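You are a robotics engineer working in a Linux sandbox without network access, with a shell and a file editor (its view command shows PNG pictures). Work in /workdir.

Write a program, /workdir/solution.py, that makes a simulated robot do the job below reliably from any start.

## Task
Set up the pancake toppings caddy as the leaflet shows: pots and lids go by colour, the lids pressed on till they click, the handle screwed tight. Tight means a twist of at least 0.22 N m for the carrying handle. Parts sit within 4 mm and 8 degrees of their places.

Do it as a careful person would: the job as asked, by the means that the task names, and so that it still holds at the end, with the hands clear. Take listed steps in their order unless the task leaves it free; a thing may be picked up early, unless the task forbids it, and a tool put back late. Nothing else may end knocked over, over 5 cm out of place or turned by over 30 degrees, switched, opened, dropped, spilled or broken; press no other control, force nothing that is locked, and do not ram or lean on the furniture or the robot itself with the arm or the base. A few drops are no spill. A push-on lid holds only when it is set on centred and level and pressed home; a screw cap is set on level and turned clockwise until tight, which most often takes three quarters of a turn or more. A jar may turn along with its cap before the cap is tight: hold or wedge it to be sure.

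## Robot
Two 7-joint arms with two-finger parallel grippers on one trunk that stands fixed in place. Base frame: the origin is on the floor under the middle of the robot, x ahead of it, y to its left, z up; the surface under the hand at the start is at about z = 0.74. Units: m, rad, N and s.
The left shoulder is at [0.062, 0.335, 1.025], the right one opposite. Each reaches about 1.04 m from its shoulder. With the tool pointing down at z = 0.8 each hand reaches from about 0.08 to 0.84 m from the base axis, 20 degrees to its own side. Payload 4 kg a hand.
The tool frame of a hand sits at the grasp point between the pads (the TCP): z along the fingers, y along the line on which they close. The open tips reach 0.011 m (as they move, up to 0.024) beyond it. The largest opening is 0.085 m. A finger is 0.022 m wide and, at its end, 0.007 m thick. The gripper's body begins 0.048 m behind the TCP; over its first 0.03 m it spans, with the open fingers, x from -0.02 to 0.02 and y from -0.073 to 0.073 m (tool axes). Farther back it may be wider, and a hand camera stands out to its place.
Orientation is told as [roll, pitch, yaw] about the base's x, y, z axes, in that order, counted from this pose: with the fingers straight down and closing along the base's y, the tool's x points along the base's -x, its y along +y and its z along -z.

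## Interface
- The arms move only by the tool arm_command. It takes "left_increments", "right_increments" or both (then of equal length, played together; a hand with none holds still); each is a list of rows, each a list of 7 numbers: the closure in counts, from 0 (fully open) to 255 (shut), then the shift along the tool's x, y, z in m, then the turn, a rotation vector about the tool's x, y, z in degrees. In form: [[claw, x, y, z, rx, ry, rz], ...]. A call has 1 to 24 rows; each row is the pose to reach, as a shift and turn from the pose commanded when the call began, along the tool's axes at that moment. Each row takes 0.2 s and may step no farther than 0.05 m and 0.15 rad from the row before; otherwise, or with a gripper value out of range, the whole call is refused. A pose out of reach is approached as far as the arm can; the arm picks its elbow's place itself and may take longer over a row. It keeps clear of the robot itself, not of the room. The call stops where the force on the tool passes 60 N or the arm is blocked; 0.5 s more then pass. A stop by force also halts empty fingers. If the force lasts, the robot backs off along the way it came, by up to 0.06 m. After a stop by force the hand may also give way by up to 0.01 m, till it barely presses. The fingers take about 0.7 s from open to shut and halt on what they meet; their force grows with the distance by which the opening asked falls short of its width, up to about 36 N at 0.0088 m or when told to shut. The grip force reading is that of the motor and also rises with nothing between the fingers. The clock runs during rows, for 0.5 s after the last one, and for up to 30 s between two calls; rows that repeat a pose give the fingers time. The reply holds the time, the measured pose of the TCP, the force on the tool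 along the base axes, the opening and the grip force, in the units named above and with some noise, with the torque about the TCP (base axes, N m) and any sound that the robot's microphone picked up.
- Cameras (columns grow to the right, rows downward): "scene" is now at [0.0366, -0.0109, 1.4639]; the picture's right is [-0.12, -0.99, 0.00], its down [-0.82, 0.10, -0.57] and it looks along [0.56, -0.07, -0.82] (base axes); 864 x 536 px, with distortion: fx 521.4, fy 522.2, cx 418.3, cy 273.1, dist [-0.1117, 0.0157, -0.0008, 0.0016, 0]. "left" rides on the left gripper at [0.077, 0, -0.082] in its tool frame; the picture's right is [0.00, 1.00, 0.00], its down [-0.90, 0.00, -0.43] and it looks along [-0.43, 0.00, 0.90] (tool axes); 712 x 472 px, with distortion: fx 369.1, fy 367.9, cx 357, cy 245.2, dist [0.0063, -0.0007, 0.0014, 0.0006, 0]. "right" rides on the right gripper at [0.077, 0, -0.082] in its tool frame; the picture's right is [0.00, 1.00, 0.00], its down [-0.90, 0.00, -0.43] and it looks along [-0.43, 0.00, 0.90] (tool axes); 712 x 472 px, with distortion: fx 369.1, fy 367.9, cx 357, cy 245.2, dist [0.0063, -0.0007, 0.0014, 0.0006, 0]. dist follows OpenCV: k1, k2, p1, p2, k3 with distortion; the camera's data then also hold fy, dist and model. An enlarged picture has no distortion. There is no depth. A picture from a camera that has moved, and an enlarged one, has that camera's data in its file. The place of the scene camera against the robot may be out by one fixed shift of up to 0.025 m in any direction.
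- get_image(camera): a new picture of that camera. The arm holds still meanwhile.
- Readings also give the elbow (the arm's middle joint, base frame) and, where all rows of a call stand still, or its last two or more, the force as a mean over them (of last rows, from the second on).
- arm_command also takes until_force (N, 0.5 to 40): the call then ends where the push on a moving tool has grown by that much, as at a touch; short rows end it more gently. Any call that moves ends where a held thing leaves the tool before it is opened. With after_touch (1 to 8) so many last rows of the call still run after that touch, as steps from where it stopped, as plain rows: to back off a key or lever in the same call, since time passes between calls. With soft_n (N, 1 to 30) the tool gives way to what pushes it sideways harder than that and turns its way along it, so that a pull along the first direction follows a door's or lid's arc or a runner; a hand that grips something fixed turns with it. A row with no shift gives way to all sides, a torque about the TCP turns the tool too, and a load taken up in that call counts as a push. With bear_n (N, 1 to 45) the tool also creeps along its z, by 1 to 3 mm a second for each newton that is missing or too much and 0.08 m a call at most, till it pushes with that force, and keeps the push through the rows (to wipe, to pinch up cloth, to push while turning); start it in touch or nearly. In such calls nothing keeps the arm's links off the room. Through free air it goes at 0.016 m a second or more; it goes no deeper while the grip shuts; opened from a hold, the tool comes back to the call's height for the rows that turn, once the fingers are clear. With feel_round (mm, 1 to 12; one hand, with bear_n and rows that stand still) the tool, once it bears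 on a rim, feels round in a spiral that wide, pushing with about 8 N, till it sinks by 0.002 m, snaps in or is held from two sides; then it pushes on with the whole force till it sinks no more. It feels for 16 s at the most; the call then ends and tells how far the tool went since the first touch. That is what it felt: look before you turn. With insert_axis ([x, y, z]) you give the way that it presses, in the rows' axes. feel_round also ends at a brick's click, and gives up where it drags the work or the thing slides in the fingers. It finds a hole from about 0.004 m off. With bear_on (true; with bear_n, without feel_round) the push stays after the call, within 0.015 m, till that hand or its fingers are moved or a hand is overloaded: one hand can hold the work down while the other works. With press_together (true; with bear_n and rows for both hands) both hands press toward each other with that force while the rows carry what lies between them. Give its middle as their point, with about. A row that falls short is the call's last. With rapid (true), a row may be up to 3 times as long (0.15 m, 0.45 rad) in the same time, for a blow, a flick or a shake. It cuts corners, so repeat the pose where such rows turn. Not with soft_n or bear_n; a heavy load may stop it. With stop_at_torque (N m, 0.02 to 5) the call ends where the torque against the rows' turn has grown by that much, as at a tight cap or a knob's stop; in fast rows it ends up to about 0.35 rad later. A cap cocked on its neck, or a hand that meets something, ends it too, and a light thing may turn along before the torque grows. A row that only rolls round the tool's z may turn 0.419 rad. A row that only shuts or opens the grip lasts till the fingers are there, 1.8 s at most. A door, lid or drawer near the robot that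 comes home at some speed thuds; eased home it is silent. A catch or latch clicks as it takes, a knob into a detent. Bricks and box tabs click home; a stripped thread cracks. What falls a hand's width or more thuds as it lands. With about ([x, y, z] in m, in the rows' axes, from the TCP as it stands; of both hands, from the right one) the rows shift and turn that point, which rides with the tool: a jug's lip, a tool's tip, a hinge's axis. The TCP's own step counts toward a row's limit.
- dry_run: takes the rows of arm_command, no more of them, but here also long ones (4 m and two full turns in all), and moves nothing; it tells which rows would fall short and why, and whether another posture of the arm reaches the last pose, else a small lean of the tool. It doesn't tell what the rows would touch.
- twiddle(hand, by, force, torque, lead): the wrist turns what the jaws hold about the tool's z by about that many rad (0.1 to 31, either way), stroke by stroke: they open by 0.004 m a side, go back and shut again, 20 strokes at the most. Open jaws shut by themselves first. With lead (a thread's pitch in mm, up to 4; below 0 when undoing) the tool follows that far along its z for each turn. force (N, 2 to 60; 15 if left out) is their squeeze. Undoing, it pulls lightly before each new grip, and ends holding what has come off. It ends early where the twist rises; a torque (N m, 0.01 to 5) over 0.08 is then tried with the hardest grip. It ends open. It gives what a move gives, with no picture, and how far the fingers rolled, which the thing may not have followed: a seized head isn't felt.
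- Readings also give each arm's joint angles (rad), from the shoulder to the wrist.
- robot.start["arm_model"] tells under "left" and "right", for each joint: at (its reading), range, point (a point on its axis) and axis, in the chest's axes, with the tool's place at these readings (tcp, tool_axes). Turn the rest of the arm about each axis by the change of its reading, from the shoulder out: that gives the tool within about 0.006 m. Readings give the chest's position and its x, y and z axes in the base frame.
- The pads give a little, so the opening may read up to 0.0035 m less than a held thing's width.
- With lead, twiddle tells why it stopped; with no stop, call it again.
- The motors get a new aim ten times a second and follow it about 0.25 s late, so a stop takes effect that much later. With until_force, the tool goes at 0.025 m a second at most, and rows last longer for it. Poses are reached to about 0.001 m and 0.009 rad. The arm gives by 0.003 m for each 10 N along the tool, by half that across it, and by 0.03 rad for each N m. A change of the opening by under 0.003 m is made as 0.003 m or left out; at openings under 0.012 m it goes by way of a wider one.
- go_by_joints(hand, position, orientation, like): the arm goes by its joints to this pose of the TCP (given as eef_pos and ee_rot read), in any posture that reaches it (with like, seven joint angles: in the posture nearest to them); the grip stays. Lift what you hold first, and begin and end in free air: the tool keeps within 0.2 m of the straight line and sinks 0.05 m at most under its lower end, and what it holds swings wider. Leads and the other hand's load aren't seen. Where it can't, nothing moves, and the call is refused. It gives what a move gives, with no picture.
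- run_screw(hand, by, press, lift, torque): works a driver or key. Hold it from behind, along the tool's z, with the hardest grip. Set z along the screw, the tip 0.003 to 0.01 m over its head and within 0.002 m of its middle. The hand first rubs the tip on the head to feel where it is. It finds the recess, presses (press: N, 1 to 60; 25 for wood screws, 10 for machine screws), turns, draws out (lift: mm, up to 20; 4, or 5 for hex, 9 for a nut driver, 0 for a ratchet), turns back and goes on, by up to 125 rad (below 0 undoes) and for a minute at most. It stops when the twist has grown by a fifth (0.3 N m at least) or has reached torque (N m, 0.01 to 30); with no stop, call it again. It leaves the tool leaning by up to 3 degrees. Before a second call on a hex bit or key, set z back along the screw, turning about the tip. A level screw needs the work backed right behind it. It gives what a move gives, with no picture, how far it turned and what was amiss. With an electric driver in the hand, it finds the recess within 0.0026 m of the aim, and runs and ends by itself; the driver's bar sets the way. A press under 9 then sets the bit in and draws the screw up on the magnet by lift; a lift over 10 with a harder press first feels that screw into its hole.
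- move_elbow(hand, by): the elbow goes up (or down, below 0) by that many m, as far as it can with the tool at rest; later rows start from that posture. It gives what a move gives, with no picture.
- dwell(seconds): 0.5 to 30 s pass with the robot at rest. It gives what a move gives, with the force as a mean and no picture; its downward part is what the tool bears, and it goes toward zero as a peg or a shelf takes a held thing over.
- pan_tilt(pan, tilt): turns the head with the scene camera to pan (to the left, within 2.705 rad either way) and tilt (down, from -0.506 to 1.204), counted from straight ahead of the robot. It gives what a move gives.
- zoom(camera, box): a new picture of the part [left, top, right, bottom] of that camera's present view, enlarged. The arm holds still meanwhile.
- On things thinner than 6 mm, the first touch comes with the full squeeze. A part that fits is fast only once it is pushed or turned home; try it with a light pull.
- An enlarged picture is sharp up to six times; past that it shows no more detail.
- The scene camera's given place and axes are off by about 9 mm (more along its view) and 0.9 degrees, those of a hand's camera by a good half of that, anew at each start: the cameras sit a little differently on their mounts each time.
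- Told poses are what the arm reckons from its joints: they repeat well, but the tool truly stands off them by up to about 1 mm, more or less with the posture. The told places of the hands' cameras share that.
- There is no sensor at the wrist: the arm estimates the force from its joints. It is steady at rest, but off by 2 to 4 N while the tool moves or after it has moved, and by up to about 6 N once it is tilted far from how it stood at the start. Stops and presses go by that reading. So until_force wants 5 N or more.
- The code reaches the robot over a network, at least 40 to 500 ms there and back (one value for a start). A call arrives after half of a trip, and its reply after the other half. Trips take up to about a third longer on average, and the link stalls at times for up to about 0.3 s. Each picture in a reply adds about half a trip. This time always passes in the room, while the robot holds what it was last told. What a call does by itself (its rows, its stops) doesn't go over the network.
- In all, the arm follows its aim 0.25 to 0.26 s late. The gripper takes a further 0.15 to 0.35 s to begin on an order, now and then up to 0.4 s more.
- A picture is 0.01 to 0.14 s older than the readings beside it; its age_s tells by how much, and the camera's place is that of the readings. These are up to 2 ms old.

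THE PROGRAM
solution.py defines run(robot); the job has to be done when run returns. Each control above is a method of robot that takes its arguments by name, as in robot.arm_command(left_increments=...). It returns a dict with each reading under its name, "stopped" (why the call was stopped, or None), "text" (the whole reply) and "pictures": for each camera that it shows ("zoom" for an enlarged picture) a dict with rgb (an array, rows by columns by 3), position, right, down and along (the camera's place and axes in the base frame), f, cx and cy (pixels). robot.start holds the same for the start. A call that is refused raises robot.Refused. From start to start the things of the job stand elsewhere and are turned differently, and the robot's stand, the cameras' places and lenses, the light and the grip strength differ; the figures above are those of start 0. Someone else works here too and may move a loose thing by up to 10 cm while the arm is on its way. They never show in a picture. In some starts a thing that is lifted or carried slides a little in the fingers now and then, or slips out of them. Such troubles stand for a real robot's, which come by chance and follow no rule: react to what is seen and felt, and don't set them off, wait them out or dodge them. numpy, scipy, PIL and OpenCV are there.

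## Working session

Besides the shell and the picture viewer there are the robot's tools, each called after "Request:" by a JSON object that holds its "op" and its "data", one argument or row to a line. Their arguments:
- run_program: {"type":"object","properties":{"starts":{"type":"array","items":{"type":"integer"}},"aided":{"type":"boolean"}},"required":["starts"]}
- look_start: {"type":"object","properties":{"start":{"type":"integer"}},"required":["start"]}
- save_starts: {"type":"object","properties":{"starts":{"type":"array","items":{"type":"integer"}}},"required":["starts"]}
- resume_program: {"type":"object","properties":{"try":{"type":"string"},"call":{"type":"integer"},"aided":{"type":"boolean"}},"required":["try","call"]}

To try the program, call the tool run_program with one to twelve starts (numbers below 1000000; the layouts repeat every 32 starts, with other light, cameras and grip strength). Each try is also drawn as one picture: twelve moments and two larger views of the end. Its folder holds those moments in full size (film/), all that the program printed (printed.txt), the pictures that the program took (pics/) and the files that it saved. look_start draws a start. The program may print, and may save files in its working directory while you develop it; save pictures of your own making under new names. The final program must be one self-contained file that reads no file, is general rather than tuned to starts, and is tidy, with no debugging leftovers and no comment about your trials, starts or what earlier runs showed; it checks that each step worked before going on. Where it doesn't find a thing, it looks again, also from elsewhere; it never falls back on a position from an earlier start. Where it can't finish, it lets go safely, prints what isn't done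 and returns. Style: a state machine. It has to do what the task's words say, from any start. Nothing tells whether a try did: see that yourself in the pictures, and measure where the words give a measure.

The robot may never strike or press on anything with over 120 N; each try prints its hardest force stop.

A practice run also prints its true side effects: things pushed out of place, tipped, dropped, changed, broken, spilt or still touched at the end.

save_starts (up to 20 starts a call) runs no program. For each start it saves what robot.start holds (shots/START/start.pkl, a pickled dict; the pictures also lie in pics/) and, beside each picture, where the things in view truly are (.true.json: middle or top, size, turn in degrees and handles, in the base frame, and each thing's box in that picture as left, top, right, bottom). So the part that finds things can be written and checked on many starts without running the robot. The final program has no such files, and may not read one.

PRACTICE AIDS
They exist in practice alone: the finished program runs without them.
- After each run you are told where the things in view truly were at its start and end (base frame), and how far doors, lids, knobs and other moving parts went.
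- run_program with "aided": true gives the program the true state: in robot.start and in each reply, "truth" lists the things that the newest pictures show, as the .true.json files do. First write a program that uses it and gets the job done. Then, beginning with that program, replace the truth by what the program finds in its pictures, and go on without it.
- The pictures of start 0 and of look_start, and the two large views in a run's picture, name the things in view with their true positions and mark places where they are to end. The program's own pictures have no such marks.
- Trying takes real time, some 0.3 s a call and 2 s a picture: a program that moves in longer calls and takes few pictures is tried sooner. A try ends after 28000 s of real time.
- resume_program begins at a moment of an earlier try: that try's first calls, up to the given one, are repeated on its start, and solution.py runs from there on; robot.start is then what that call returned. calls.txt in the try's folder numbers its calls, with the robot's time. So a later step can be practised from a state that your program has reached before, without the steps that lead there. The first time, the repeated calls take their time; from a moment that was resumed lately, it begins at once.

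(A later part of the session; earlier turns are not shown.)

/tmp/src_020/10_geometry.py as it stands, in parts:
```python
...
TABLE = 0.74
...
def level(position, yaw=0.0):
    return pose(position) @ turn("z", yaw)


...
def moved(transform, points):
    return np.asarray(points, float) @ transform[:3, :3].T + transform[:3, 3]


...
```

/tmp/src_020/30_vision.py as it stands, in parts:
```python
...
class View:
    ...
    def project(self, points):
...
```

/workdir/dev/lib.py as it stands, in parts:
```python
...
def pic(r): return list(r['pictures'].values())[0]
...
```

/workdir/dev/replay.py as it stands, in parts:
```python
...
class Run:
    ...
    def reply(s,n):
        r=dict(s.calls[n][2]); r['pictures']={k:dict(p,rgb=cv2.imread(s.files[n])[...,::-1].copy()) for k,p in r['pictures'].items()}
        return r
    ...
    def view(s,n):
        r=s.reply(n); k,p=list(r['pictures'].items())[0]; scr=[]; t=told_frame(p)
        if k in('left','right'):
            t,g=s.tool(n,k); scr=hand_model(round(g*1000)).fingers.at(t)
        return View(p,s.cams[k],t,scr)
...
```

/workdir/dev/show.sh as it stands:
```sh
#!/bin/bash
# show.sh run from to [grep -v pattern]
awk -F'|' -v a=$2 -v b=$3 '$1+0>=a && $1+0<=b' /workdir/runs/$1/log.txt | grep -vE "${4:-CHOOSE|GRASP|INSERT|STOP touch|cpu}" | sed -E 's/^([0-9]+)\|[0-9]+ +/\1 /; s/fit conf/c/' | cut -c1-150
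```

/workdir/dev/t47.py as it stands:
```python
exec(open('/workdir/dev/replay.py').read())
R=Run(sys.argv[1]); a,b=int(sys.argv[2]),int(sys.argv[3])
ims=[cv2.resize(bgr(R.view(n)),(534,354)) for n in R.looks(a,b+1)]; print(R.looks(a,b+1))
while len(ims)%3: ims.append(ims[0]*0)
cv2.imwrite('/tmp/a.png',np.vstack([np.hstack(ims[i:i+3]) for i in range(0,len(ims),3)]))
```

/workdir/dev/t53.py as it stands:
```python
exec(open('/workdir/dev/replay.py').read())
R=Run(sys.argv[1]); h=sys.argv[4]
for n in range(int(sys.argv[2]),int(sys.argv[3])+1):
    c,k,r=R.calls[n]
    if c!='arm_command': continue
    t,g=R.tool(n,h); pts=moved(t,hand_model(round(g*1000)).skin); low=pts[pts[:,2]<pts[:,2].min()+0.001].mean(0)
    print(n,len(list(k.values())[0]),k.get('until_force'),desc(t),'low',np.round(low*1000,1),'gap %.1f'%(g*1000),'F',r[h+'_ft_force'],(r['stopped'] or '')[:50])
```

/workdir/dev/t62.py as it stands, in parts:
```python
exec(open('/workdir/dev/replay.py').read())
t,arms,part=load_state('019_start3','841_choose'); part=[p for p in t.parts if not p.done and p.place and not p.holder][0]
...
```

Request:
{"op": "run_program", "data": {
  "starts": [64,65,68,70,72,73,74,75,76,77,79,67],
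  "aided": true
}}

```text
start 64: the program ran to its end; ended at 1378 s after 749 calls; force stops 1, the hardest at 60 N; side effects: none; picture: runs/023_start64/film.png
truly, at the start (base frame, m): marble cooler middle [0.544, -0.046, 0.783], turned 0.0 degrees; ice pack middle [0.734, 0.028, 0.748], turned -2.0 degrees; ice pack middle [0.741, -0.14, 0.748], turned -2.0 degrees; sour cream pot middle [0.73, -0.348, 0.766], turned -145.0 degrees; apple sauce pot middle [0.524, -0.201, 0.766], turned -114.0 degrees; chives pot middle [0.625, -0.26, 0.766], turned -74.0 degrees; cranberry pot middle [0.631, -0.348, 0.766], turned 116.0 degrees; caddy deck middle [0.466, 0.157, 0.754], turned 178.0 degrees; topping spoon middle [0.739, 0.376, 0.809], turned -94.0 degrees; topping spoon middle [0.736, 0.326, 0.809], turned -94.0 degrees; topping spoon middle [0.733, 0.276, 0.809], turned -94.0 degrees; topping spoon middle [0.73, 0.226, 0.809], turned -94.0 degrees; blue pot lid middle [0.723, -0.444, 0.752], turned -70.0 degrees; yellow pot lid middle [0.339, -0.32, 0.752], turned 121.0 degrees; green pot lid middle [0.552, -0.468, 0.752], turned 172.0 degrees; red pot lid middle [0.505, -0.291, 0.752], turned 77.0 degrees
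truly, at the end (base frame, m): marble cooler middle [0.458, -0.076, 0.783], turned 0.0 degrees; ice pack middle [0.509, -0.077, 0.762], turned 0.0 degrees; ice pack middle [0.409, -0.075, 0.762], turned 0.0 degrees; sour cream pot middle [0.508, -0.115, 0.797], turned -175.0 degrees; apple sauce pot middle [0.481, 0.121, 0.766], turned -173.0 degrees; chives pot middle [0.509, -0.036, 0.797], turned -43.0 degrees; cranberry pot middle [0.41, -0.036, 0.797], turned 84.0 degrees; caddy deck middle [0.458, -0.076, 0.799], turned 180.0 degrees; topping spoon middle [0.554, -0.116, 0.815], turned 180.0 degrees; topping spoon middle [0.364, -0.114, 0.815], turned 180.0 degrees; topping spoon middle [0.364, -0.036, 0.815], turned 180.0 degrees; topping spoon middle [0.553, -0.038, 0.815], turned 180.0 degrees; blue pot lid middle [0.508, -0.115, 0.828], turned -48.0 degrees; yellow pot lid middle [0.481, 0.121, 0.797], turned 154.0 degrees; green pot lid middle [0.509, -0.036, 0.828], turned -131.0 degrees; red pot lid middle [0.41, -0.036, 0.828], turned 93.0 degrees
yellow lid: it is no longer in its place
yellow lid: it did not click
yellow lid: right arm: the arm fell short
yellow lid: it did not click
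yellow lid: right arm: the arm fell short
yellow lid: it did not click
yellow lid: right arm: the arm fell short
yellow lid: it did not click
yellow lid: right arm: the arm fell short
yellow lid: it did not click
Not done: yellow lid

start 65: the program ran to its end; ended at 993 s after 559 calls; force stops 0; side effects: none; picture: runs/023_start65/film.png
truly, at the start (base frame, m): marble cooler middle [0.49, 0.009, 0.783], turned 69.0 degrees; ice pack middle [0.735, 0.08, 0.748], turned 0.0 degrees; ice pack middle [0.687, -0.074, 0.748], turned 170.0 degrees; sour cream pot middle [0.769, -0.291, 0.766], turned -69.0 degrees; apple sauce pot middle [0.549, -0.192, 0.766], turned -146.0 degrees; chives pot middle [0.698, -0.203, 0.766], turned -78.0 degrees; cranberry pot middle [0.647, -0.309, 0.766], turned -57.0 degrees; caddy deck middle [0.489, 0.353, 0.754], turned -174.0 degrees; topping spoon middle [0.73, 0.443, 0.809], turned -81.0 degrees; topping spoon middle [0.737, 0.393, 0.809], turned -81.0 degrees; topping spoon middle [0.752, 0.295, 0.809], turned -81.0 degrees; blue pot lid middle [0.774, -0.428, 0.752], turned -23.0 degrees; yellow pot lid middle [0.468, -0.342, 0.752], turned 170.0 degrees; green pot lid middle [0.496, -0.468, 0.752], turned -141.0 degrees; red pot lid middle [0.453, -0.198, 0.752], turned -100.0 degrees; carrying handle middle [0.742, 0.186, 0.756], turned -141.0 degrees
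truly, at the end (base frame, m): marble cooler middle [0.49, 0.009, 0.783], turned 69.0 degrees; sour cream pot middle [0.435, -0.023, 0.797], turned -29.0 degrees; apple sauce pot middle [0.471, 0.071, 0.797], turned -99.0 degrees; chives pot middle [0.508, -0.051, 0.797], turned -28.0 degrees; cranberry pot middle [0.544, 0.041, 0.797], turned -23.0 degrees; caddy deck middle [0.489, 0.01, 0.799], turned 69.0 degrees; topping spoon middle [0.56, 0.084, 0.815], turned 68.0 degrees; topping spoon middle [0.488, 0.112, 0.815], turned 69.0 degrees; topping spoon middle [0.491, -0.093, 0.815], turned 69.0 degrees; topping spoon middle [0.419, -0.065, 0.815], turned 69.0 degrees; blue pot lid middle [0.435, -0.023, 0.828], turned 31.0 degrees; yellow pot lid middle [0.471, 0.071, 0.828], turned -136.0 degrees; green pot lid middle [0.508, -0.051, 0.828], turned -72.0 degrees; red pot lid middle [0.544, 0.041, 0.828], turned -82.0 degrees; carrying handle middle [0.49, 0.009, 0.846], turned 58.0 degrees; end cap middle [0.505, 0.495, 0.748], turned -90.0 degrees
The caddy is set up.

start 68: the program ran to its end; ended at 1135 s after 524 calls; force stops 0; side effects: none; picture: runs/023_start68/film.png
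truly, at the start (base frame, m): marble cooler middle [0.384, -0.169, 0.783], turned 49.0 degrees; ice pack middle [0.69, -0.061, 0.748], turned 86.0 degrees; ice pack middle [0.696, -0.195, 0.748], turned 67.0 degrees; sour cream pot middle [0.774, -0.392, 0.766], turned -93.0 degrees; apple sauce pot middle [0.605, -0.306, 0.766], turned 68.0 degrees; chives pot middle [0.689, -0.366, 0.766], turned -77.0 degrees; cranberry pot middle [0.61, -0.398, 0.766], turned -91.0 degrees; caddy deck middle [0.479, 0.152, 0.754], turned 38.0 degrees; topping spoon middle [0.729, 0.304, 0.809], turned -92.0 degrees; topping spoon middle [0.727, 0.254, 0.809], turned -92.0 degrees; topping spoon middle [0.726, 0.204, 0.809], turned -92.0 degrees; topping spoon middle [0.724, 0.154, 0.809], turned -92.0 degrees; blue pot lid middle [0.798, -0.53, 0.752], turned 98.0 degrees; yellow pot lid middle [0.522, -0.464, 0.752], turned 86.0 degrees; green pot lid middle [0.533, -0.568, 0.752], turned -13.0 degrees; red pot lid middle [0.413, -0.402, 0.752], turned -149.0 degrees
truly, at the end (base frame, m): marble cooler middle [0.384, -0.169, 0.783], turned 49.0 degrees; ice pack middle [0.353, -0.206, 0.762], turned 50.0 degrees; sour cream pot middle [0.321, -0.18, 0.797], turned 141.0 degrees; apple sauce pot middle [0.386, -0.106, 0.797], turned 113.0 degrees; chives pot middle [0.379, -0.231, 0.797], turned -30.0 degrees; cranberry pot middle [0.446, -0.155, 0.797], turned -69.0 degrees; caddy deck middle [0.383, -0.168, 0.799], turned 49.0 degrees; topping spoon middle [0.351, -0.265, 0.815], turned 49.0 degrees; topping spoon middle [0.292, -0.214, 0.815], turned 50.0 degrees; topping spoon middle [0.416, -0.07, 0.815], turned 49.0 degrees; topping spoon middle [0.475, -0.122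, 0.815], turned 50.0 degrees; blue pot lid middle [0.321, -0.18, 0.828], turned 62.0 degrees; yellow pot lid middle [0.386, -0.106, 0.828], turned 122.0 degrees; green pot lid middle [0.379, -0.231, 0.828], turned 57.0 degrees; red pot lid middle [0.446, -0.155, 0.828], turned -112.0 degrees; carrying handle middle [0.384, -0.169, 0.846], turned 139.0 degrees
The caddy is set up.

start 70: the program ran to its end; ended at 1206 s after 640 calls; force stops 0; side effects: none; picture: runs/023_start70/film.png
truly, at the start (base frame, m): marble cooler middle [0.552, -0.034, 0.783], turned 9.0 degrees; ice pack middle [0.725, 0.096, 0.748], turned 0.0 degrees; ice pack middle [0.735, -0.08, 0.748], turned 0.0 degrees; sour cream pot middle [0.743, -0.289, 0.766], turned 86.0 degrees; apple sauce pot middle [0.635, -0.22, 0.766], turned -92.0 degrees; chives pot middle [0.724, -0.202, 0.766], turned -80.0 degrees; cranberry pot middle [0.627, -0.293, 0.766], turned -89.0 degrees; caddy deck middle [0.487, 0.25, 0.754], turned 108.0 degrees; topping spoon middle [0.731, 0.428, 0.809], turned -90.0 degrees; topping spoon middle [0.732, 0.378, 0.809], turned -90.0 degrees; topping spoon middle [0.732, 0.328, 0.809], turned -90.0 degrees; topping spoon middle [0.732, 0.278, 0.809], turned -90.0 degrees; blue pot lid middle [0.766, -0.464, 0.752], turned 91.0 degrees; yellow pot lid middle [0.439, -0.291, 0.752], turned -17.0 degrees; green pot lid middle [0.552, -0.435, 0.752], turned -59.0 degrees; red pot lid middle [0.552, -0.196, 0.752], turned -115.0 degrees
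truly, at the end (base frame, m): marble cooler middle [0.552, -0.034, 0.783], turned 9.0 degrees; ice pack middle [0.503, -0.04, 0.762], turned 9.0 degrees; sour cream pot middle [0.497, -0.002, 0.797], turned 51.0 degrees; apple sauce pot middle [0.596, 0.013, 0.797], turned -61.0 degrees; chives pot middle [0.51, -0.078, 0.797], turned -68.0 degrees; cranberry pot middle [0.607, -0.064, 0.797], turned -110.0 degrees; caddy deck middle [0.552, -0.033, 0.799], turned 9.0 degrees; topping spoon middle [0.64, 0.02, 0.815], turned 9.0 degrees; topping spoon middle [0.452, -0.009, 0.815], turned 9.0 degrees; topping spoon middle [0.651, -0.058, 0.815], turned 9.0 degrees; topping spoon middle [0.464, -0.087, 0.815], turned 9.0 degrees; blue pot lid middle [0.497, -0.002, 0.828], turned 135.0 degrees; yellow pot lid middle [0.596, 0.013, 0.828], turned 25.0 degrees; green pot lid middle [0.51, -0.078, 0.828], turned -28.0 degrees; red pot lid middle [0.607, -0.064, 0.828], turned -108.0 degrees; carrying handle middle [0.552, -0.034, 0.846], turned -146.0 degrees
ice pack: left arm: stopped in row 9 (left hand): the held thing left the tool; the commanded pose is now the measured one
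yellow lid: right arm: stopped in row 7 (right hand): the held thing left the tool; the commanded pose is now the measured one
The caddy is set up.

start 72: the program ran to its end; ended at 1152 s after 569 calls; force stops 0; side effects: none; picture: runs/023_start72/film.png
truly, at the start (base frame, m): marble cooler middle [0.554, 0.0, 0.783], turned -176.0 degrees; ice pack middle [0.749, 0.07, 0.748], turned 5.0 degrees; ice pack middle [0.721, -0.082, 0.748], turned 2.0 degrees; sour cream pot middle [0.753, -0.286, 0.766], turned 10.0 degrees; apple sauce pot middle [0.597, -0.19, 0.766], turned -121.0 degrees; chives pot middle [0.701, -0.198, 0.766], turned -83.0 degrees; cranberry pot middle [0.677, -0.284, 0.766], turned -101.0 degrees; caddy deck middle [0.444, 0.3, 0.754], turned 132.0 degrees; topping spoon middle [0.66, 0.398, 0.809], turned -83.0 degrees; topping spoon middle [0.666, 0.348, 0.809], turned -83.0 degrees; topping spoon middle [0.672, 0.299, 0.809], turned -83.0 degrees; topping spoon middle [0.677, 0.249, 0.809], turned -83.0 degrees; blue pot lid middle [0.729, -0.392, 0.752], turned -57.0 degrees; yellow pot lid middle [0.382, -0.317, 0.752], turned -127.0 degrees; green pot lid middle [0.513, -0.332, 0.752], turned -107.0 degrees; red pot lid middle [0.372, -0.135, 0.752], turned 168.0 degrees
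truly, at the end (base frame, m): marble cooler middle [0.555, 0.0, 0.783], turned -176.0 degrees; sour cream pot middle [0.606, -0.036, 0.797], turned -29.0 degrees; apple sauce pot middle [0.508, -0.043, 0.797], turned -99.0 degrees; chives pot middle [0.601, 0.042, 0.797], turned -68.0 degrees; cranberry pot middle [0.502, 0.035, 0.797], turned -146.0 degrees; caddy deck middle [0.554, 0.0, 0.799], turned -176.0 degrees; topping spoon middle [0.646, 0.045, 0.815], turned -178.0 degrees; topping spoon middle [0.457, 0.032, 0.815], turned -176.0 degrees; topping spoon middle [0.462, -0.046, 0.815], turned -176.0 degrees; topping spoon middle [0.651, -0.033, 0.815], turned -176.0 degrees; blue pot lid middle [0.606, -0.036, 0.828], turned -37.0 degrees; yellow pot lid middle [0.508, -0.043, 0.828], turned -92.0 degrees; green pot lid middle [0.601, 0.042, 0.828], turned -66.0 degrees; red pot lid middle [0.502, 0.035, 0.828], turned -173.0 degrees; carrying handle middle [0.555, 0.0, 0.846], turned -118.0 degrees; end cap middle [0.505, 0.495, 0.748], turned -90.0 degrees
yellow pot: it is no longer between the fingers
The caddy is set up.

start 73: the program ran to its end; ended at 1091 s after 594 calls; force stops 0; side effects: none; picture: runs/023_start73/film.png
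truly, at the start (base frame, m): marble cooler middle [0.587, 0.028, 0.783], turned -96.0 degrees; ice pack middle [0.74, 0.183, 0.748], turned 0.0 degrees; ice pack middle [0.741, -0.014, 0.748], turned -2.0 degrees; sour cream pot middle [0.848, -0.233, 0.766], turned -37.0 degrees; apple sauce pot middle [0.626, -0.171, 0.766], turned -101.0 degrees; chives pot middle [0.703, -0.154, 0.766], turned -80.0 degrees; cranberry pot middle [0.683, -0.292, 0.766], turned 33.0 degrees; caddy deck middle [0.472, 0.365, 0.754], turned 26.0 degrees; topping spoon middle [0.667, 0.398, 0.809], turned -93.0 degrees; topping spoon middle [0.664, 0.348, 0.809], turned -93.0 degrees; topping spoon middle [0.661, 0.298, 0.809], turned -93.0 degrees; topping spoon middle [0.658, 0.248, 0.809], turned -93.0 degrees; blue pot lid middle [0.769, -0.395, 0.752], turned 90.0 degrees; yellow pot lid middle [0.43, -0.215, 0.752], turned -95.0 degrees; green pot lid middle [0.492, -0.344, 0.752], turned 36.0 degrees; red pot lid middle [0.535, -0.15, 0.752], turned -110.0 degrees
truly, at the end (base frame, m): marble cooler middle [0.587, 0.028, 0.783], turned -96.0 degrees; sour cream pot middle [0.629, 0.074, 0.797], turned 10.0 degrees; apple sauce pot middle [0.62, -0.026, 0.797], turned -32.0 degrees; chives pot middle [0.554, 0.081, 0.797], turned -19.0 degrees; cranberry pot middle [0.541, -0.018, 0.797], turned 67.0 degrees; caddy deck middle [0.586, 0.028, 0.799], turned -96.0 degrees; topping spoon middle [0.615, -0.07, 0.815], turned -96.0 degrees; topping spoon middle [0.538, -0.063, 0.815], turned -96.0 degrees; topping spoon middle [0.557, 0.126, 0.815], turned -96.0 degrees; topping spoon middle [0.635, 0.119, 0.815], turned -96.0 degrees; blue pot lid middle [0.629, 0.074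, 0.828], turned 135.0 degrees; yellow pot lid middle [0.62, -0.026, 0.828], turned -128.0 degrees; green pot lid middle [0.554, 0.081, 0.828], turned 112.0 degrees; red pot lid middle [0.541, -0.018, 0.828], turned -90.0 degrees; carrying handle middle [0.587, 0.028, 0.846], turned 96.0 degrees; end cap middle [0.505, 0.545, 0.748], turned -90.0 degrees
The caddy is set up.

start 74: the program ran to its end; ended at 1027 s after 575 calls; force stops 0; side effects: none; picture: runs/023_start74/film.png
truly, at the start (base frame, m): marble cooler middle [0.537, 0.06, 0.783], turned 175.0 degrees; ice pack middle [0.718, 0.183, 0.748], turned 13.0 degrees; ice pack middle [0.744, 0.019, 0.748], turned 3.0 degrees; sour cream pot middle [0.746, -0.262, 0.766], turned 82.0 degrees; apple sauce pot middle [0.556, -0.118, 0.766], turned -99.0 degrees; chives pot middle [0.686, -0.097, 0.766], turned 110.0 degrees; cranberry pot middle [0.685, -0.182, 0.766], turned 162.0 degrees; caddy deck middle [0.425, 0.379, 0.754], turned 69.0 degrees; topping spoon middle [0.694, 0.531, 0.809], turned -79.0 degrees; topping spoon middle [0.704, 0.482, 0.809], turned -79.0 degrees; topping spoon middle [0.714, 0.433, 0.809], turned -79.0 degrees; topping spoon middle [0.723, 0.384, 0.809], turned -79.0 degrees; blue pot lid middle [0.793, -0.371, 0.752], turned 122.0 degrees; yellow pot lid middle [0.355, -0.152, 0.752], turned -127.0 degrees; green pot lid middle [0.562, -0.275, 0.752], turned 76.0 degrees; red pot lid middle [0.449, -0.138, 0.752], turned 165.0 degrees
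truly, at the end (base frame, m): marble cooler middle [0.537, 0.06, 0.783], turned 175.0 degrees; ice pack middle [0.488, 0.065, 0.762], turned -5.0 degrees; sour cream pot middle [0.49, 0.105, 0.797], turned 42.0 degrees; apple sauce pot middle [0.59, 0.094, 0.797], turned -63.0 degrees; chives pot middle [0.483, 0.025, 0.797], turned 134.0 degrees; cranberry pot middle [0.584, 0.017, 0.797], turned 116.0 degrees; caddy deck middle [0.537, 0.061, 0.799], turned -5.0 degrees; topping spoon middle [0.635, 0.091, 0.815], turned -5.0 degrees; topping spoon middle [0.445, 0.107, 0.815], turned -4.0 degrees; topping spoon middle [0.629, 0.014, 0.815], turned -5.0 degrees; topping spoon middle [0.439, 0.03, 0.815], turned -4.0 degrees; blue pot lid middle [0.49, 0.105, 0.828], turned 160.0 degrees; yellow pot lid middle [0.59, 0.094, 0.828], turned -92.0 degrees; green pot lid middle [0.483, 0.025, 0.828], turned 116.0 degrees; red pot lid middle [0.584, 0.017, 0.828], turned 180.0 degrees; carrying handle middle [0.537, 0.06, 0.846], turned -38.0 degrees
The caddy is set up.

start 75: the program ran to its end; ended at 1267 s after 624 calls; force stops 0; side effects: none; picture: runs/023_start75/film.png
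truly, at the start (base frame, m): marble cooler middle [0.501, -0.019, 0.783], turned -162.0 degrees; ice pack middle [0.715, 0.073, 0.748], turned -12.0 degrees; ice pack middle [0.735, -0.08, 0.748], turned 0.0 degrees; sour cream pot middle [0.778, -0.3, 0.766], turned -118.0 degrees; apple sauce pot middle [0.592, -0.202, 0.766], turned 134.0 degrees; chives pot middle [0.721, -0.199, 0.766], turned -98.0 degrees; cranberry pot middle [0.599, -0.297, 0.766], turned -36.0 degrees; caddy deck middle [0.415, 0.259, 0.754], turned 97.0 degrees; topping spoon middle [0.666, 0.419, 0.809], turned -77.0 degrees; topping spoon middle [0.677, 0.37, 0.809], turned -77.0 degrees; topping spoon middle [0.689, 0.322, 0.809], turned -77.0 degrees; topping spoon middle [0.7, 0.273, 0.809], turned -77.0 degrees; blue pot lid middle [0.772, -0.402, 0.752], turned 135.0 degrees; yellow pot lid middle [0.395, -0.28, 0.752], turned -143.0 degrees; green pot lid middle [0.456, -0.455, 0.752], turned -110.0 degrees; red pot lid middle [0.491, -0.212, 0.752], turned 114.0 degrees
truly, at the end (base frame, m): marble cooler middle [0.501, -0.019, 0.783], turned -162.0 degrees; sour cream pot middle [0.442, 0.002, 0.797], turned -127.0 degrees; apple sauce pot middle [0.536, 0.033, 0.797], turned 150.0 degrees; chives pot middle [0.467, -0.072, 0.797], turned -80.0 degrees; cranberry pot middle [0.56, -0.041, 0.797], turned -48.0 degrees; caddy deck middle [0.502, -0.02, 0.799], turned 18.0 degrees; topping spoon middle [0.58, 0.047, 0.815], turned 16.0 degrees; topping spoon middle [0.604, -0.027, 0.815], turned 18.0 degrees; topping spoon middle [0.399, -0.013, 0.815], turned 18.0 degrees; topping spoon middle [0.423, -0.086, 0.815], turned 22.0 degrees; blue pot lid middle [0.442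, 0.002, 0.828], turned 177.0 degrees; yellow pot lid middle [0.536, 0.033, 0.828], turned -121.0 degrees; green pot lid middle [0.467, -0.072, 0.828], turned -63.0 degrees; red pot lid middle [0.56, -0.041, 0.828], turned 126.0 degrees; carrying handle middle [0.501, -0.019, 0.846], turned -38.0 degrees; end cap middle [0.505, 0.495, 0.748], turned -90.0 degrees
ice pack: it is no longer between the fingers
handle: left arm: stopped in row 4 (left hand): the held thing left the tool; the commanded pose is now the measured one
The caddy is set up.

start 76: the program ran to its end; ended at 1005 s after 575 calls; force stops 0; side effects: none; picture: runs/023_start76/film.png
truly, at the start (base frame, m): marble cooler middle [0.467, 0.053, 0.783], turned 30.0 degrees; ice pack middle [0.72, 0.143, 0.748], turned 15.0 degrees; ice pack middle [0.704, -0.034, 0.748], turned -25.0 degrees; sour cream pot middle [0.789, -0.267, 0.766], turned 106.0 degrees; apple sauce pot middle [0.627, -0.194, 0.766], turned 128.0 degrees; chives pot middle [0.714, -0.154, 0.766], turned -98.0 degrees; cranberry pot middle [0.653, -0.336, 0.766], turned 49.0 degrees; caddy deck middle [0.478, 0.316, 0.754], turned 7.0 degrees; topping spoon middle [0.661, 0.495, 0.809], turned -85.0 degrees; topping spoon middle [0.666, 0.445, 0.809], turned -85.0 degrees; topping spoon middle [0.67, 0.395, 0.809], turned -85.0 degrees; topping spoon middle [0.675, 0.345, 0.809], turned -85.0 degrees; blue pot lid middle [0.658, -0.43, 0.752], turned -167.0 degrees; yellow pot lid middle [0.387, -0.148, 0.752], turned -127.0 degrees; green pot lid middle [0.522, -0.311, 0.752], turned 120.0 degrees; red pot lid middle [0.523, -0.154, 0.752], turned -79.0 degrees
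truly, at the end (base frame, m): marble cooler middle [0.468, 0.053, 0.783], turned 30.0 degrees; sour cream pot middle [0.405, 0.061, 0.797], turned 98.0 degrees; apple sauce pot middle [0.491, 0.112, 0.797], turned 164.0 degrees; chives pot middle [0.444, -0.006, 0.797], turned -70.0 degrees; cranberry pot middle [0.532, 0.044, 0.797], turned 60.0 degrees; caddy deck middle [0.468, 0.052, 0.799], turned 30.0 degrees; topping spoon middle [0.53, 0.134, 0.815], turned 30.0 degrees; topping spoon middle [0.569, 0.066, 0.815], turned 31.0 degrees; topping spoon middle [0.366, 0.039, 0.815], turned 30.0 degrees; topping spoon middle [0.405, -0.029, 0.815], turned 30.0 degrees; blue pot lid middle [0.405, 0.061, 0.828], turned -105.0 degrees; yellow pot lid middle [0.491, 0.112, 0.828], turned -104.0 degrees; green pot lid middle [0.444, -0.006, 0.828], turned 164.0 degrees; red pot lid middle [0.532, 0.044, 0.828], turned -61.0 degrees; carrying handle middle [0.468, 0.053, 0.846], turned -141.0 degrees; end cap middle [0.505, 0.545, 0.748], turned -90.0 degrees
ice pack: it is no longer between the fingers
The caddy is set up.

start 77: the program ran to its end; ended at 971 s after 535 calls; force stops 0; side effects: none; picture: runs/023_start77/film.png
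truly, at the start (base frame, m): marble cooler middle [0.511, 0.027, 0.783], turned 142.0 degrees; ice pack middle [0.725, 0.123, 0.748], turned 175.0 degrees; ice pack middle [0.703, -0.031, 0.748], turned -3.0 degrees; sour cream pot middle [0.692, -0.241, 0.766], turned -82.0 degrees; apple sauce pot middle [0.561, -0.165, 0.766], turned -83.0 degrees; chives pot middle [0.721, -0.154, 0.766], turned -89.0 degrees; cranberry pot middle [0.606, -0.246, 0.766], turned -58.0 degrees; caddy deck middle [0.451, 0.336, 0.754], turned -94.0 degrees; topping spoon middle [0.728, 0.455, 0.809], turned -88.0 degrees; topping spoon middle [0.729, 0.405, 0.809], turned -88.0 degrees; topping spoon middle [0.731, 0.355, 0.809], turned -88.0 degrees; topping spoon middle [0.732, 0.305, 0.809], turned -88.0 degrees; blue pot lid middle [0.833, -0.263, 0.752], turned 56.0 degrees; yellow pot lid middle [0.52, -0.245, 0.752], turned -90.0 degrees; green pot lid middle [0.627, -0.362, 0.752], turned -11.0 degrees; red pot lid middle [0.396, -0.2, 0.752], turned 10.0 degrees
truly, at the end (base frame, m): marble cooler middle [0.511, 0.027, 0.783], turned 142.0 degrees; sour cream pot middle [0.525, -0.035, 0.797], turned 10.0 degrees; apple sauce pot middle [0.445, 0.027, 0.797], turned -119.0 degrees; chives pot middle [0.574, 0.027, 0.797], turned -95.0 degrees; cranberry pot middle [0.495, 0.089, 0.797], turned 25.0 degrees; caddy deck middle [0.51, 0.027, 0.799], turned 142.0 degrees; topping spoon middle [0.459, 0.116, 0.815], turned 142.0 degrees; topping spoon middle [0.609, -0.001, 0.815], turned 142.0 degrees; topping spoon middle [0.411, 0.055, 0.815], turned 142.0 degrees; topping spoon middle [0.56, -0.063, 0.815], turned 141.0 degrees; blue pot lid middle [0.525, -0.035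, 0.828], turned 87.0 degrees; yellow pot lid middle [0.445, 0.027, 0.828], turned -66.0 degrees; green pot lid middle [0.574, 0.027, 0.828], turned 23.0 degrees; red pot lid middle [0.495, 0.089, 0.828], turned 45.0 degrees; carrying handle middle [0.511, 0.027, 0.846], turned 6.0 degrees; end cap middle [0.505, 0.545, 0.748], turned -90.0 degrees
The caddy is set up.

start 79: the program ran to its end; ended at 1234 s after 584 calls; force stops 0; side effects: none; picture: runs/023_start79/film.png
truly, at the start (base frame, m): marble cooler middle [0.571, -0.047, 0.783], turned 90.0 degrees; ice pack middle [0.549, 0.181, 0.748], turned 82.0 degrees; ice pack middle [0.725, 0.04, 0.748], turned 9.0 degrees; sour cream pot middle [0.785, -0.305, 0.766], turned -80.0 degrees; apple sauce pot middle [0.607, -0.215, 0.766], turned -82.0 degrees; chives pot middle [0.717, -0.199, 0.766], turned -58.0 degrees; cranberry pot middle [0.663, -0.321, 0.766], turned -148.0 degrees; caddy deck middle [0.493, 0.338, 0.754], turned 10.0 degrees; topping spoon middle [0.702, 0.442, 0.809], turned -91.0 degrees; topping spoon middle [0.702, 0.392, 0.809], turned -91.0 degrees; topping spoon middle [0.701, 0.342, 0.809], turned -91.0 degrees; topping spoon middle [0.701, 0.292, 0.809], turned -91.0 degrees; blue pot lid middle [0.761, -0.438, 0.752], turned 165.0 degrees; yellow pot lid middle [0.465, -0.339, 0.752], turned -160.0 degrees; green pot lid middle [0.581, -0.42, 0.752], turned -93.0 degrees; red pot lid middle [0.5, -0.245, 0.752], turned -101.0 degrees
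truly, at the end (base frame, m): marble cooler middle [0.571, -0.047, 0.783], turned 90.0 degrees; ice pack middle [0.572, -0.097, 0.762], turned 90.0 degrees; sour cream pot middle [0.61, 0.003, 0.797], turned -35.0 degrees; apple sauce pot middle [0.611, -0.096, 0.797], turned -33.0 degrees; chives pot middle [0.532, 0.003, 0.797], turned 13.0 degrees; cranberry pot middle [0.532, -0.097, 0.797], turned -81.0 degrees; caddy deck middle [0.571, -0.047, 0.799], turned -90.0 degrees; topping spoon middle [0.61, -0.142, 0.815], turned -90.0 degrees; topping spoon middle [0.532, -0.141, 0.815], turned -90.0 degrees; topping spoon middle [0.532, 0.048, 0.815], turned -90.0 degrees; topping spoon middle [0.61, 0.048, 0.815], turned -90.0 degrees; blue pot lid middle [0.61, 0.003, 0.828], turned -156.0 degrees; yellow pot lid middle [0.611, -0.096, 0.828], turned -158.0 degrees; green pot lid middle [0.532, 0.003, 0.828], turned -95.0 degrees; red pot lid middle [0.532, -0.097, 0.828], turned -78.0 degrees; carrying handle middle [0.571, -0.047, 0.846], turned -160.0 degrees
spoon: it slipped out of the fingers
The caddy is set up.

start 67: the program ran to its end; ended at 1117 s after 581 calls; force stops 0; side effects: none; picture: runs/023_start67/film.png
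truly, at the start (base frame, m): marble cooler middle [0.582, -0.031, 0.783], turned -102.0 degrees; ice pack middle [0.735, 0.087, 0.748], turned 0.0 degrees; ice pack middle [0.735, -0.08, 0.748], turned 0.0 degrees; sour cream pot middle [0.708, -0.293, 0.766], turned 16.0 degrees; apple sauce pot middle [0.54, -0.21, 0.766], turned -98.0 degrees; chives pot middle [0.701, -0.216, 0.766], turned -88.0 degrees; cranberry pot middle [0.619, -0.304, 0.766], turned -74.0 degrees; caddy deck middle [0.466, 0.266, 0.754], turned 18.0 degrees; topping spoon middle [0.745, 0.436, 0.809], turned -87.0 degrees; topping spoon middle [0.747, 0.386, 0.809], turned -87.0 degrees; topping spoon middle [0.75, 0.336, 0.809], turned -87.0 degrees; topping spoon middle [0.752, 0.286, 0.809], turned -87.0 degrees; blue pot lid middle [0.892, -0.339, 0.752], turned -65.0 degrees; yellow pot lid middle [0.528, -0.299, 0.752], turned -50.0 degrees; green pot lid middle [0.694, -0.45, 0.752], turned -75.0 degrees; red pot lid middle [0.331, -0.202, 0.752], turned -127.0 degrees
truly, at the end (base frame, m): marble cooler middle [0.583, -0.031, 0.783], turned -102.0 degrees; ice pack middle [0.573, -0.079, 0.762], turned -102.0 degrees; sour cream pot middle [0.532, -0.072, 0.797], turned 48.0 degrees; apple sauce pot middle [0.555, 0.026, 0.797], turned -32.0 degrees; chives pot middle [0.61, -0.089, 0.797], turned 17.0 degrees; cranberry pot middle [0.631, 0.008, 0.797], turned -46.0 degrees; caddy deck middle [0.582, -0.031, 0.799], turned 78.0 degrees; topping spoon middle [0.641, 0.053, 0.815], turned 78.0 degrees; topping spoon middle [0.564, 0.07, 0.815], turned 77.0 degrees; topping spoon middle [0.523, -0.115, 0.815], turned 77.0 degrees; topping spoon middle [0.6, -0.133, 0.815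], turned 78.0 degrees; blue pot lid middle [0.532, -0.072, 0.828], turned 18.0 degrees; yellow pot lid middle [0.555, 0.026, 0.828], turned 12.0 degrees; green pot lid middle [0.61, -0.089, 0.828], turned -80.0 degrees; red pot lid middle [0.631, 0.008, 0.828], turned -75.0 degrees; carrying handle middle [0.583, -0.031, 0.846], turned 144.0 degrees
The caddy is set up.
```

```bash
cd /workdir; grep -nE "yellow|TROUBLE|INSPECT|SLID|cand (cooler|deck)" runs/023_start64/log.txt | sed -E 's/^[0-9]+:([0-9]+)\|[0-9]+ +/\1 /; s/fit conf/c/' | cut -c1-150 | sed -n '4,48p'
```

```text
4 cand yellow pot None 0.67/24@(533.9 -217.7)T(9.9 -16.7 0.0) 0.22/24@(461.6 431.8) 0.00/24@(560.2 -228.0)
27 calib True [77.79 0.91 -80.09 -351.37 -350.48 1549.65] red potT(-0.5 -0.5 0.2) green potT(-0.8 -1.1 0.3) yellow potT(-1.2 -1.6 0.2) red lidT(-0.8 -
29 cand cooler None 0.82/410@(542.1 -46.1)T(-1.9 -0.1 0.0)-0.2d 0.07/502@(261.5 -170.3) 0.08/502@(261.5 -159.6)
30 cand cooler 0.04 0.70/850@(540.5 -46.6)T(-3.5 -0.6 0.0)-0.0d 0.70/850@(542.2 -46.7) 0.70/850@(540.5 -46.6)
32 cand yellow lid None 1.00/25@(338.5 -321.9)T(-0.5 -1.9 0.0) 0.10/25@(323.5 -299.2) 0.11/24@(522.9 436.3)
33 cand yellow lid 0.04 0.08/121@(353.3 -342.1)T(14.3 -22.1 0.0) 0.06/126@(314.7 -307.0)
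34 cand yellow lid 0.04 0.09/127@(317.9 -303.8)T(-21.1 16.2 -0.0) 0.07/122@(355.6 -339.7)
35 cand yellow lid 0.04 0.03/101@(522.3 436.8)T(183.3 756.8 -0.0) 0.02/104@(490.8 460.2) 0.02/101@(516.0 430.5)
41 cand yellow lid 0.2 0.98/171@(338.3 -320.9)T(-0.7 -0.9 -0.0) 0.98/171@(338.3 -320.9)
45 c yellow lid 0.95/189 (0.0 -0.1 -0.0)3.6d T(-0.7 -0.9 -0.0)
49 cand yellow pot None 0.79/24@(523.0 -201.9)T(-1.0 -0.9 0.0) 0.08/24@(558.7 -218.1) 0.12/24@(459.2 426.8)
50 cand yellow pot 0.04 0.68/93@(523.6 -203.0)T(-0.4 -2.0 0.0) 0.02/90@(564.3 -218.7)
73 cand cooler 0.14 0.79/1206@(456.9 -77.4)T(-0.1 -1.4 -0.0)0.2d 0.79/1206@(456.9 -77.3) 0.78/1206@(456.9 -77.3)
240 APPROACH yellow pot right cost 0.5 w52 yaw -105 lean 0 final True from (523.6 -203.0 766.0) to (407.6 -115.8 771.0)
243 c yellow pot 0.94/83 (-0.6 0.5 0.0)1.9d T(-0.9 -1.5 0.0)
243 GRASP yellow pot 
250 c yellow pot 0.85/124 (0.3 -0.0 0.0)4.3d T(-0.6 -1.5 0.0)
250 c yellow pot 0.89/207 (-0.1 -0.0 0.0)1.0d T(-0.8 -1.5 0.0)
253 CARRY yellow pot held (0.1 0.0 0.2)0.0d gap 51.5
256 INSERT yellow pot 
259 RELEASE yellow pot at (0.6 -0.5 0.3)0.2d F[0.7 0.2 0.5]
261 CHOOSE yellow pot 
334 APPROACH yellow lid left cost 2.1 w19 yaw 115 lean 0 final True from (338.3 -320.9 752.0) to (407.8 -115.8 816.0)
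338 c yellow lid 1.00/87 (0.4 0.8 0.0)0.4d T(-0.3 -0.1 -0.0)
338 GRASP yellow lid 
345 c yellow lid 0.99/84 (0.4 0.0 0.0)4.7d T(0.1 -0.1 -0.0)
345 c yellow lid 1.00/171 (-0.2 -0.1 0.0)2.5d T(-0.1 -0.2 0.0)
348 CARRY yellow lid held (0.3 0.0 -0.5)0.0d gap 19.9
355 INSERT yellow lid 
358 PRESS yellow lid at (0.5 0.2 1.3)0.3d F[ 2.4 -0.8 -1.4]
362 RELEASE yellow lid at (0.4 -0.4 0.2)0.3d F[ 3.  -0.3 -0.5]
364 CHOOSE yellow lid 
576 INSPECT spoon 
580 fit stay yellow lid 0.34/57 (-1.7 2.4 -0.0)2.3d T(-2.5 0.6 -0.0)
584 fit stay yellow lid 0.60/149 (-0.1 0.8 0.0)2.2d T(-0.5 -1.0 -0.0)
584 TROUBLE it is no longer in its place
584 RECOVER yellow lid 
584 SURVEY yellow lid 
587 cand yellow lid None 0.11/24@(526.1 440.5)T(118.1 554.5 -76.0) 0.11/24@(490.1 460.9) 0.07/24@(513.8 468.2)
593 exam yellow lid 0.2 (407.2 -115.8) True (408.4 -115.9 827.8) T(0.3 -1.6 -0.2)
600 exam yellow lid 0.06 (408.4 -115.9) True (407.7 -115.4 827.9) T(-0.2 -1.0 -0.1)
600 CHOOSE yellow lid 
601 APPROACH yellow lid right cost 2.3 w19 yaw -148 lean 2 final True from (407.7 -115.4 827.9) to (408.0 -115.5 816.0)
609 exam yellow lid 0.06 (407.7 -115.4) True (407.7 -115.6 827.6) T(-0.1 -1.1 -0.4)
612 c yellow lid 0.70/84 (-0.3 -0.5 0.0)4.5d T(-0.4 -1.6 -0.4)
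```

View /workdir/runs/023_start64/film.png

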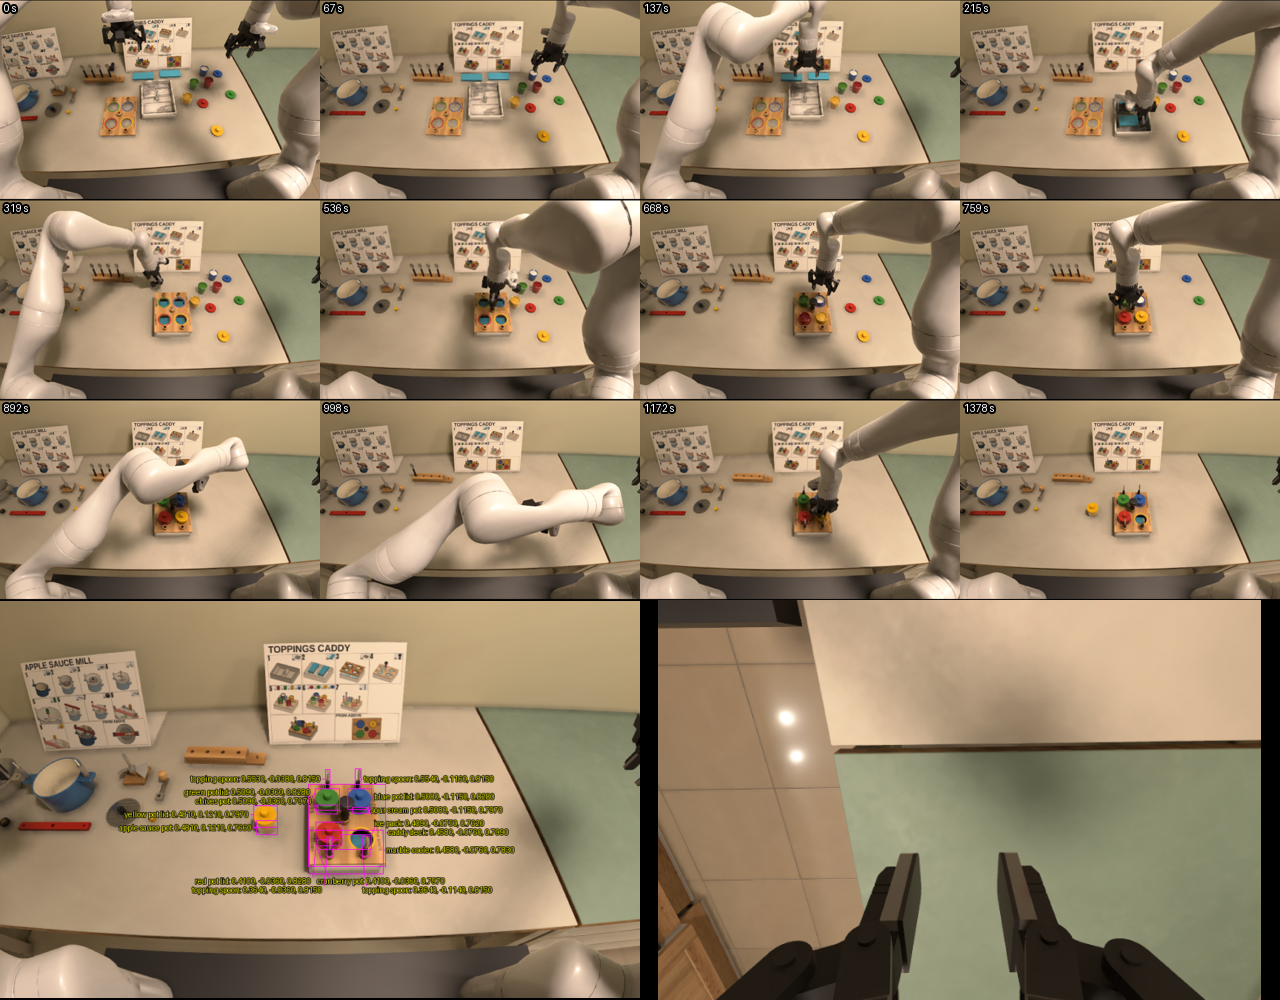

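```bash
cd /workdir; for r in runs/02[23]_start*; do awk '/INSPECT/{f=1} f&&/fit stay/{split($(NF>8?5:5),a,"/"); for(i=1;i<=NF;i++) if ($i ~ /^[01]\.[0-9]+\/[0-9]+$/) {split($i,b,"/"); if (b[1]<0.7) printf "%s %s:%s  ", $4, ($5 ~ /lid/ ? "lid":""), $i}}' $r/log.txt; echo; done | cut -c1-200; dev/show.sh 023_start64 619 668 'cand|c leaflet' | cut -c1-170; python3 dev/t47.py 023_start64 33 33; python3 dev/t53.py 023_start64 628 642 right | cut -c1-200
```

```text
green lid:0.62/60  yellow lid:0.64/56  
spoon :0.69/48  
yellow lid:0.43/65  
green lid:0.69/55  yellow lid:0.34/57  yellow lid:0.60/149  
red lid:0.69/45  green lid:0.63/62  yellow lid:0.53/64  blue lid:0.68/66  
yellow lid:0.44/64  
green lid:0.64/66  yellow lid:0.56/63  
yellow lid:0.58/53  yellow lid:0.65/145  
green lid:0.60/50  spoon :0.69/32  
green lid:0.63/62  
yellow lid:0.59/41  spoon :0.68/34  
green lid:0.65/54  yellow lid:0.59/61  blue lid:0.69/58  
yellow lid:0.60/62  
handle :0.61/61  red lid:0.68/57  yellow lid:0.58/57  blue lid:0.67/58  
red lid:0.61/64  green lid:0.61/64  yellow lid:0.57/51  
620 hold T(-0.6 -1.4 0.4)
620 c deck 0.91/179 (-0.6 -0.1 -0.0)0.3d T(-0.2 -1.0 -0.5)-0.2d
625 INSERT yellow lid 
626 arm_command STOP touch  
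628 lean sank 0.2 h 0.5
628 PRESS yellow lid at (0.5 -0.4 0.5)0.3d F[0.4 0.6 1.1]
636 lean sank 3.1 h -2.0
636 TROUBLE it did not click
636 RECOVER yellow lid 
637 cpu 9
637 CARRY yellow lid held (0.0 0.0 0.0)0.0d gap 19.6
638 TROUBLE right arm: the arm fell short
638 RECOVER yellow lid 
639 CARRY yellow lid held (0.0 0.0 0.0)0.0d gap 19.6
641 SLID (-0.2 0.0 -1.8)1.6d
641 hold T(-0.8 -0.6 -0.3)
641 c deck 0.96/157 (0.0 0.6 -0.0)0.1d T(-0.2 -0.3 -0.5)-0.1d
643 hold T(-1.2 -1.1 0.2)
643 c deck 0.93/163 (-0.0 -0.4 -0.0)0.0d T(-0.3 -0.7 -0.5)-0.1d
648 INSERT yellow lid 
649 arm_command STOP touch  
651 lean sank 0.2 h 0.3
651 PRESS yellow lid at (0.2 -0.4 0.3)0.6d F[ 0.2 -1.3  0.1]
663 lean sank 7.3 h -2.3
663 TROUBLE it did not click
663 RECOVER yellow lid 
664 cpu 9
664 CARRY yellow lid held (0.0 0.0 0.0)0.0d gap 19.6
665 TROUBLE right arm: the arm fell short
665 RECOVER yellow lid 
666 CARRY yellow lid held (0.0 0.0 0.0)0.0d gap 19.6
668 SLID (-1.4 0.0 -0.5)2.3d
668 hold T(-0.4 -1.4 0.7)
668 c deck 0.97/173 (0.3 -0.2 -0.0)0.0d T(0.0 -0.9 -0.5)-0.1d
[33]
628 2 None y-150/l0 low [ 406.4 -117.2  828.1] gap 19.6 F [0.4, 0.6, 1.1] 
629 2 None y-150/l0 low [ 406.5 -117.1  827.9] gap 19.6 F [-1.3, -1.0, 9.3] 
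630 2 None y-150/l0 low [ 406.4 -117.2  827.6] gap 19.6 F [-2.6, -3.3, 17.7] 
631 2 None y-150/l0 low [ 406.3 -117.9  827.2] gap 19.6 F [-3.7, -4.3, 22.6] 
632 2 None y-150/l0 low [ 407.3 -117.5  825.8] gap 19.6 F [-4.8, -5.2, 28.2] 
633 2 None y-150/l0 low [ 407.3 -117.2  825.6] gap 19.6 F [-6.7, -6.4, 36.1] 
634 2 None y-150/l0 low [ 407.1 -116.8  825.3] gap 19.6 F [-8.6, -7.6, 44.5] 
635 2 None y-150/l0 low [ 407.1 -116.6  825. ] gap 19.6 F [-10.3, -7.5, 52.4] 
636 2 None y-150/l0 low [ 406.3 -117.5  825.6] gap 19.6 F [1.1, 0.0, 0.6] 
637 4 None y-150/l0 low [ 406.4 -117.8  848.5] gap 19.6 F [-0.6, -0.1, -3.1] 
638 17 None y-135/l1 low [480.1 121.1 794.3] gap 19.6 F [-5.1, -7.6, 30.5] 
639 4 None y-135/l1 low [480.3 121.3 794.4] gap 19.6 F [-1.5, -3.8, 15.9] 
640 17 None y-150/l0 low [ 405.6 -117.5  839.6] gap 19.6 F [1.6, 3.0, -0.4] 
642 1 None y-151/l2 low [ 405.4 -116.9  848.1] gap 19.6 F [1.5, 0.1, -2.2] 
```

View /tmp/a.png

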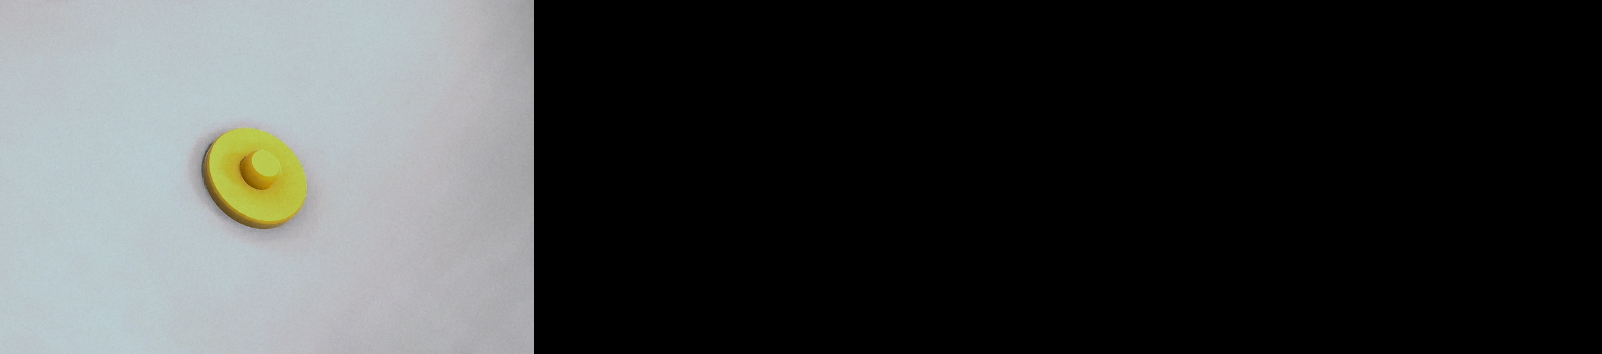

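```bash
cd /workdir; cat > dev/t63.py <<'EOF'
exec(open('/workdir/dev/replay.py').read())
R=Run('023_start64'); p=pic(R.reply(33)); v=R.view(33)
print(p['rgb'].shape, v.camera.white); 
w=level((0.339,-0.320,TABLE)); px=v.project(moved(w,[(0.018,0,0.01),(0,0.018,0.01),(0,0,0.024),(0.05,0,0),(0,0.05,0)])).astype(int)
print([p['rgb'][y,x].tolist() for x,y in px])
for d in sorted(glob.glob('/workdir/runs/02[23]_start*')):
    out=[]
    for k in ('scene','zoom','left','right'):
        fs=sorted(glob.glob(d+f'/pics/*_{k}.png')); fs=fs[::max(len(fs)//8,1)]
        c=np.array([(cv2.imread(f)[::4,::4,::-1]>=245).mean((0,1)) for f in fs])
        out.append('%s %s'%(k[0],'/'.join('%.0f'%(100*x) for x in c.max(0))))
    print(d[-11:],*out,sep='  ')
EOF
python3 dev/t63.py
```

```text
(538, 864, 3) [230. 197. 158.]
[[255, 225, 64], [255, 221, 57], [255, 236, 76], [255, 237, 195], [252, 233, 193]]
022_start35  s 1/0/0  z 0/0/0  l 0/0/0  r 3/2/0
022_start37  s 1/0/0  z 0/0/0  l 0/0/0  r 0/0/0
022_start39  s 1/0/0  z 0/0/0  l 4/0/0  r 0/0/0
022_start46  s 0/0/0  z 0/0/0  l 0/0/0  r 1/0/0
023_start64  s 22/7/2  z 87/9/0  l 9/0/0  r 10/0/0
023_start65  s 10/5/3  z 11/0/0  l 0/0/0  r 0/0/0
023_start67  s 2/0/0  z 0/0/0  l 6/3/1  r 2/0/0
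023_start68  s 0/0/0  z 0/0/0  l 0/0/0  r 1/0/0
023_start70  s 0/0/0  z 0/0/0  l 0/0/0  r 0/0/0
023_start72  s 0/0/0  z 0/0/0  l 0/0/0  r 1/0/0
023_start73  s 3/0/0  z 0/0/0  l 0/0/0  r 2/0/0
023_start74  s 0/0/0  z 0/0/0  l 1/0/0  r 2/0/0
023_start75  s 0/0/0  z 0/0/0  l 0/0/0  r 0/0/0
023_start76  s 0/0/0  z 0/0/0  l 0/0/0  r 1/0/0
023_start77  s 0/0/0  z 0/0/0  l 1/0/0  r 10/0/0
023_start79  s 3/1/0  z 1/0/0  l 0/0/0  r 0/0/0
```

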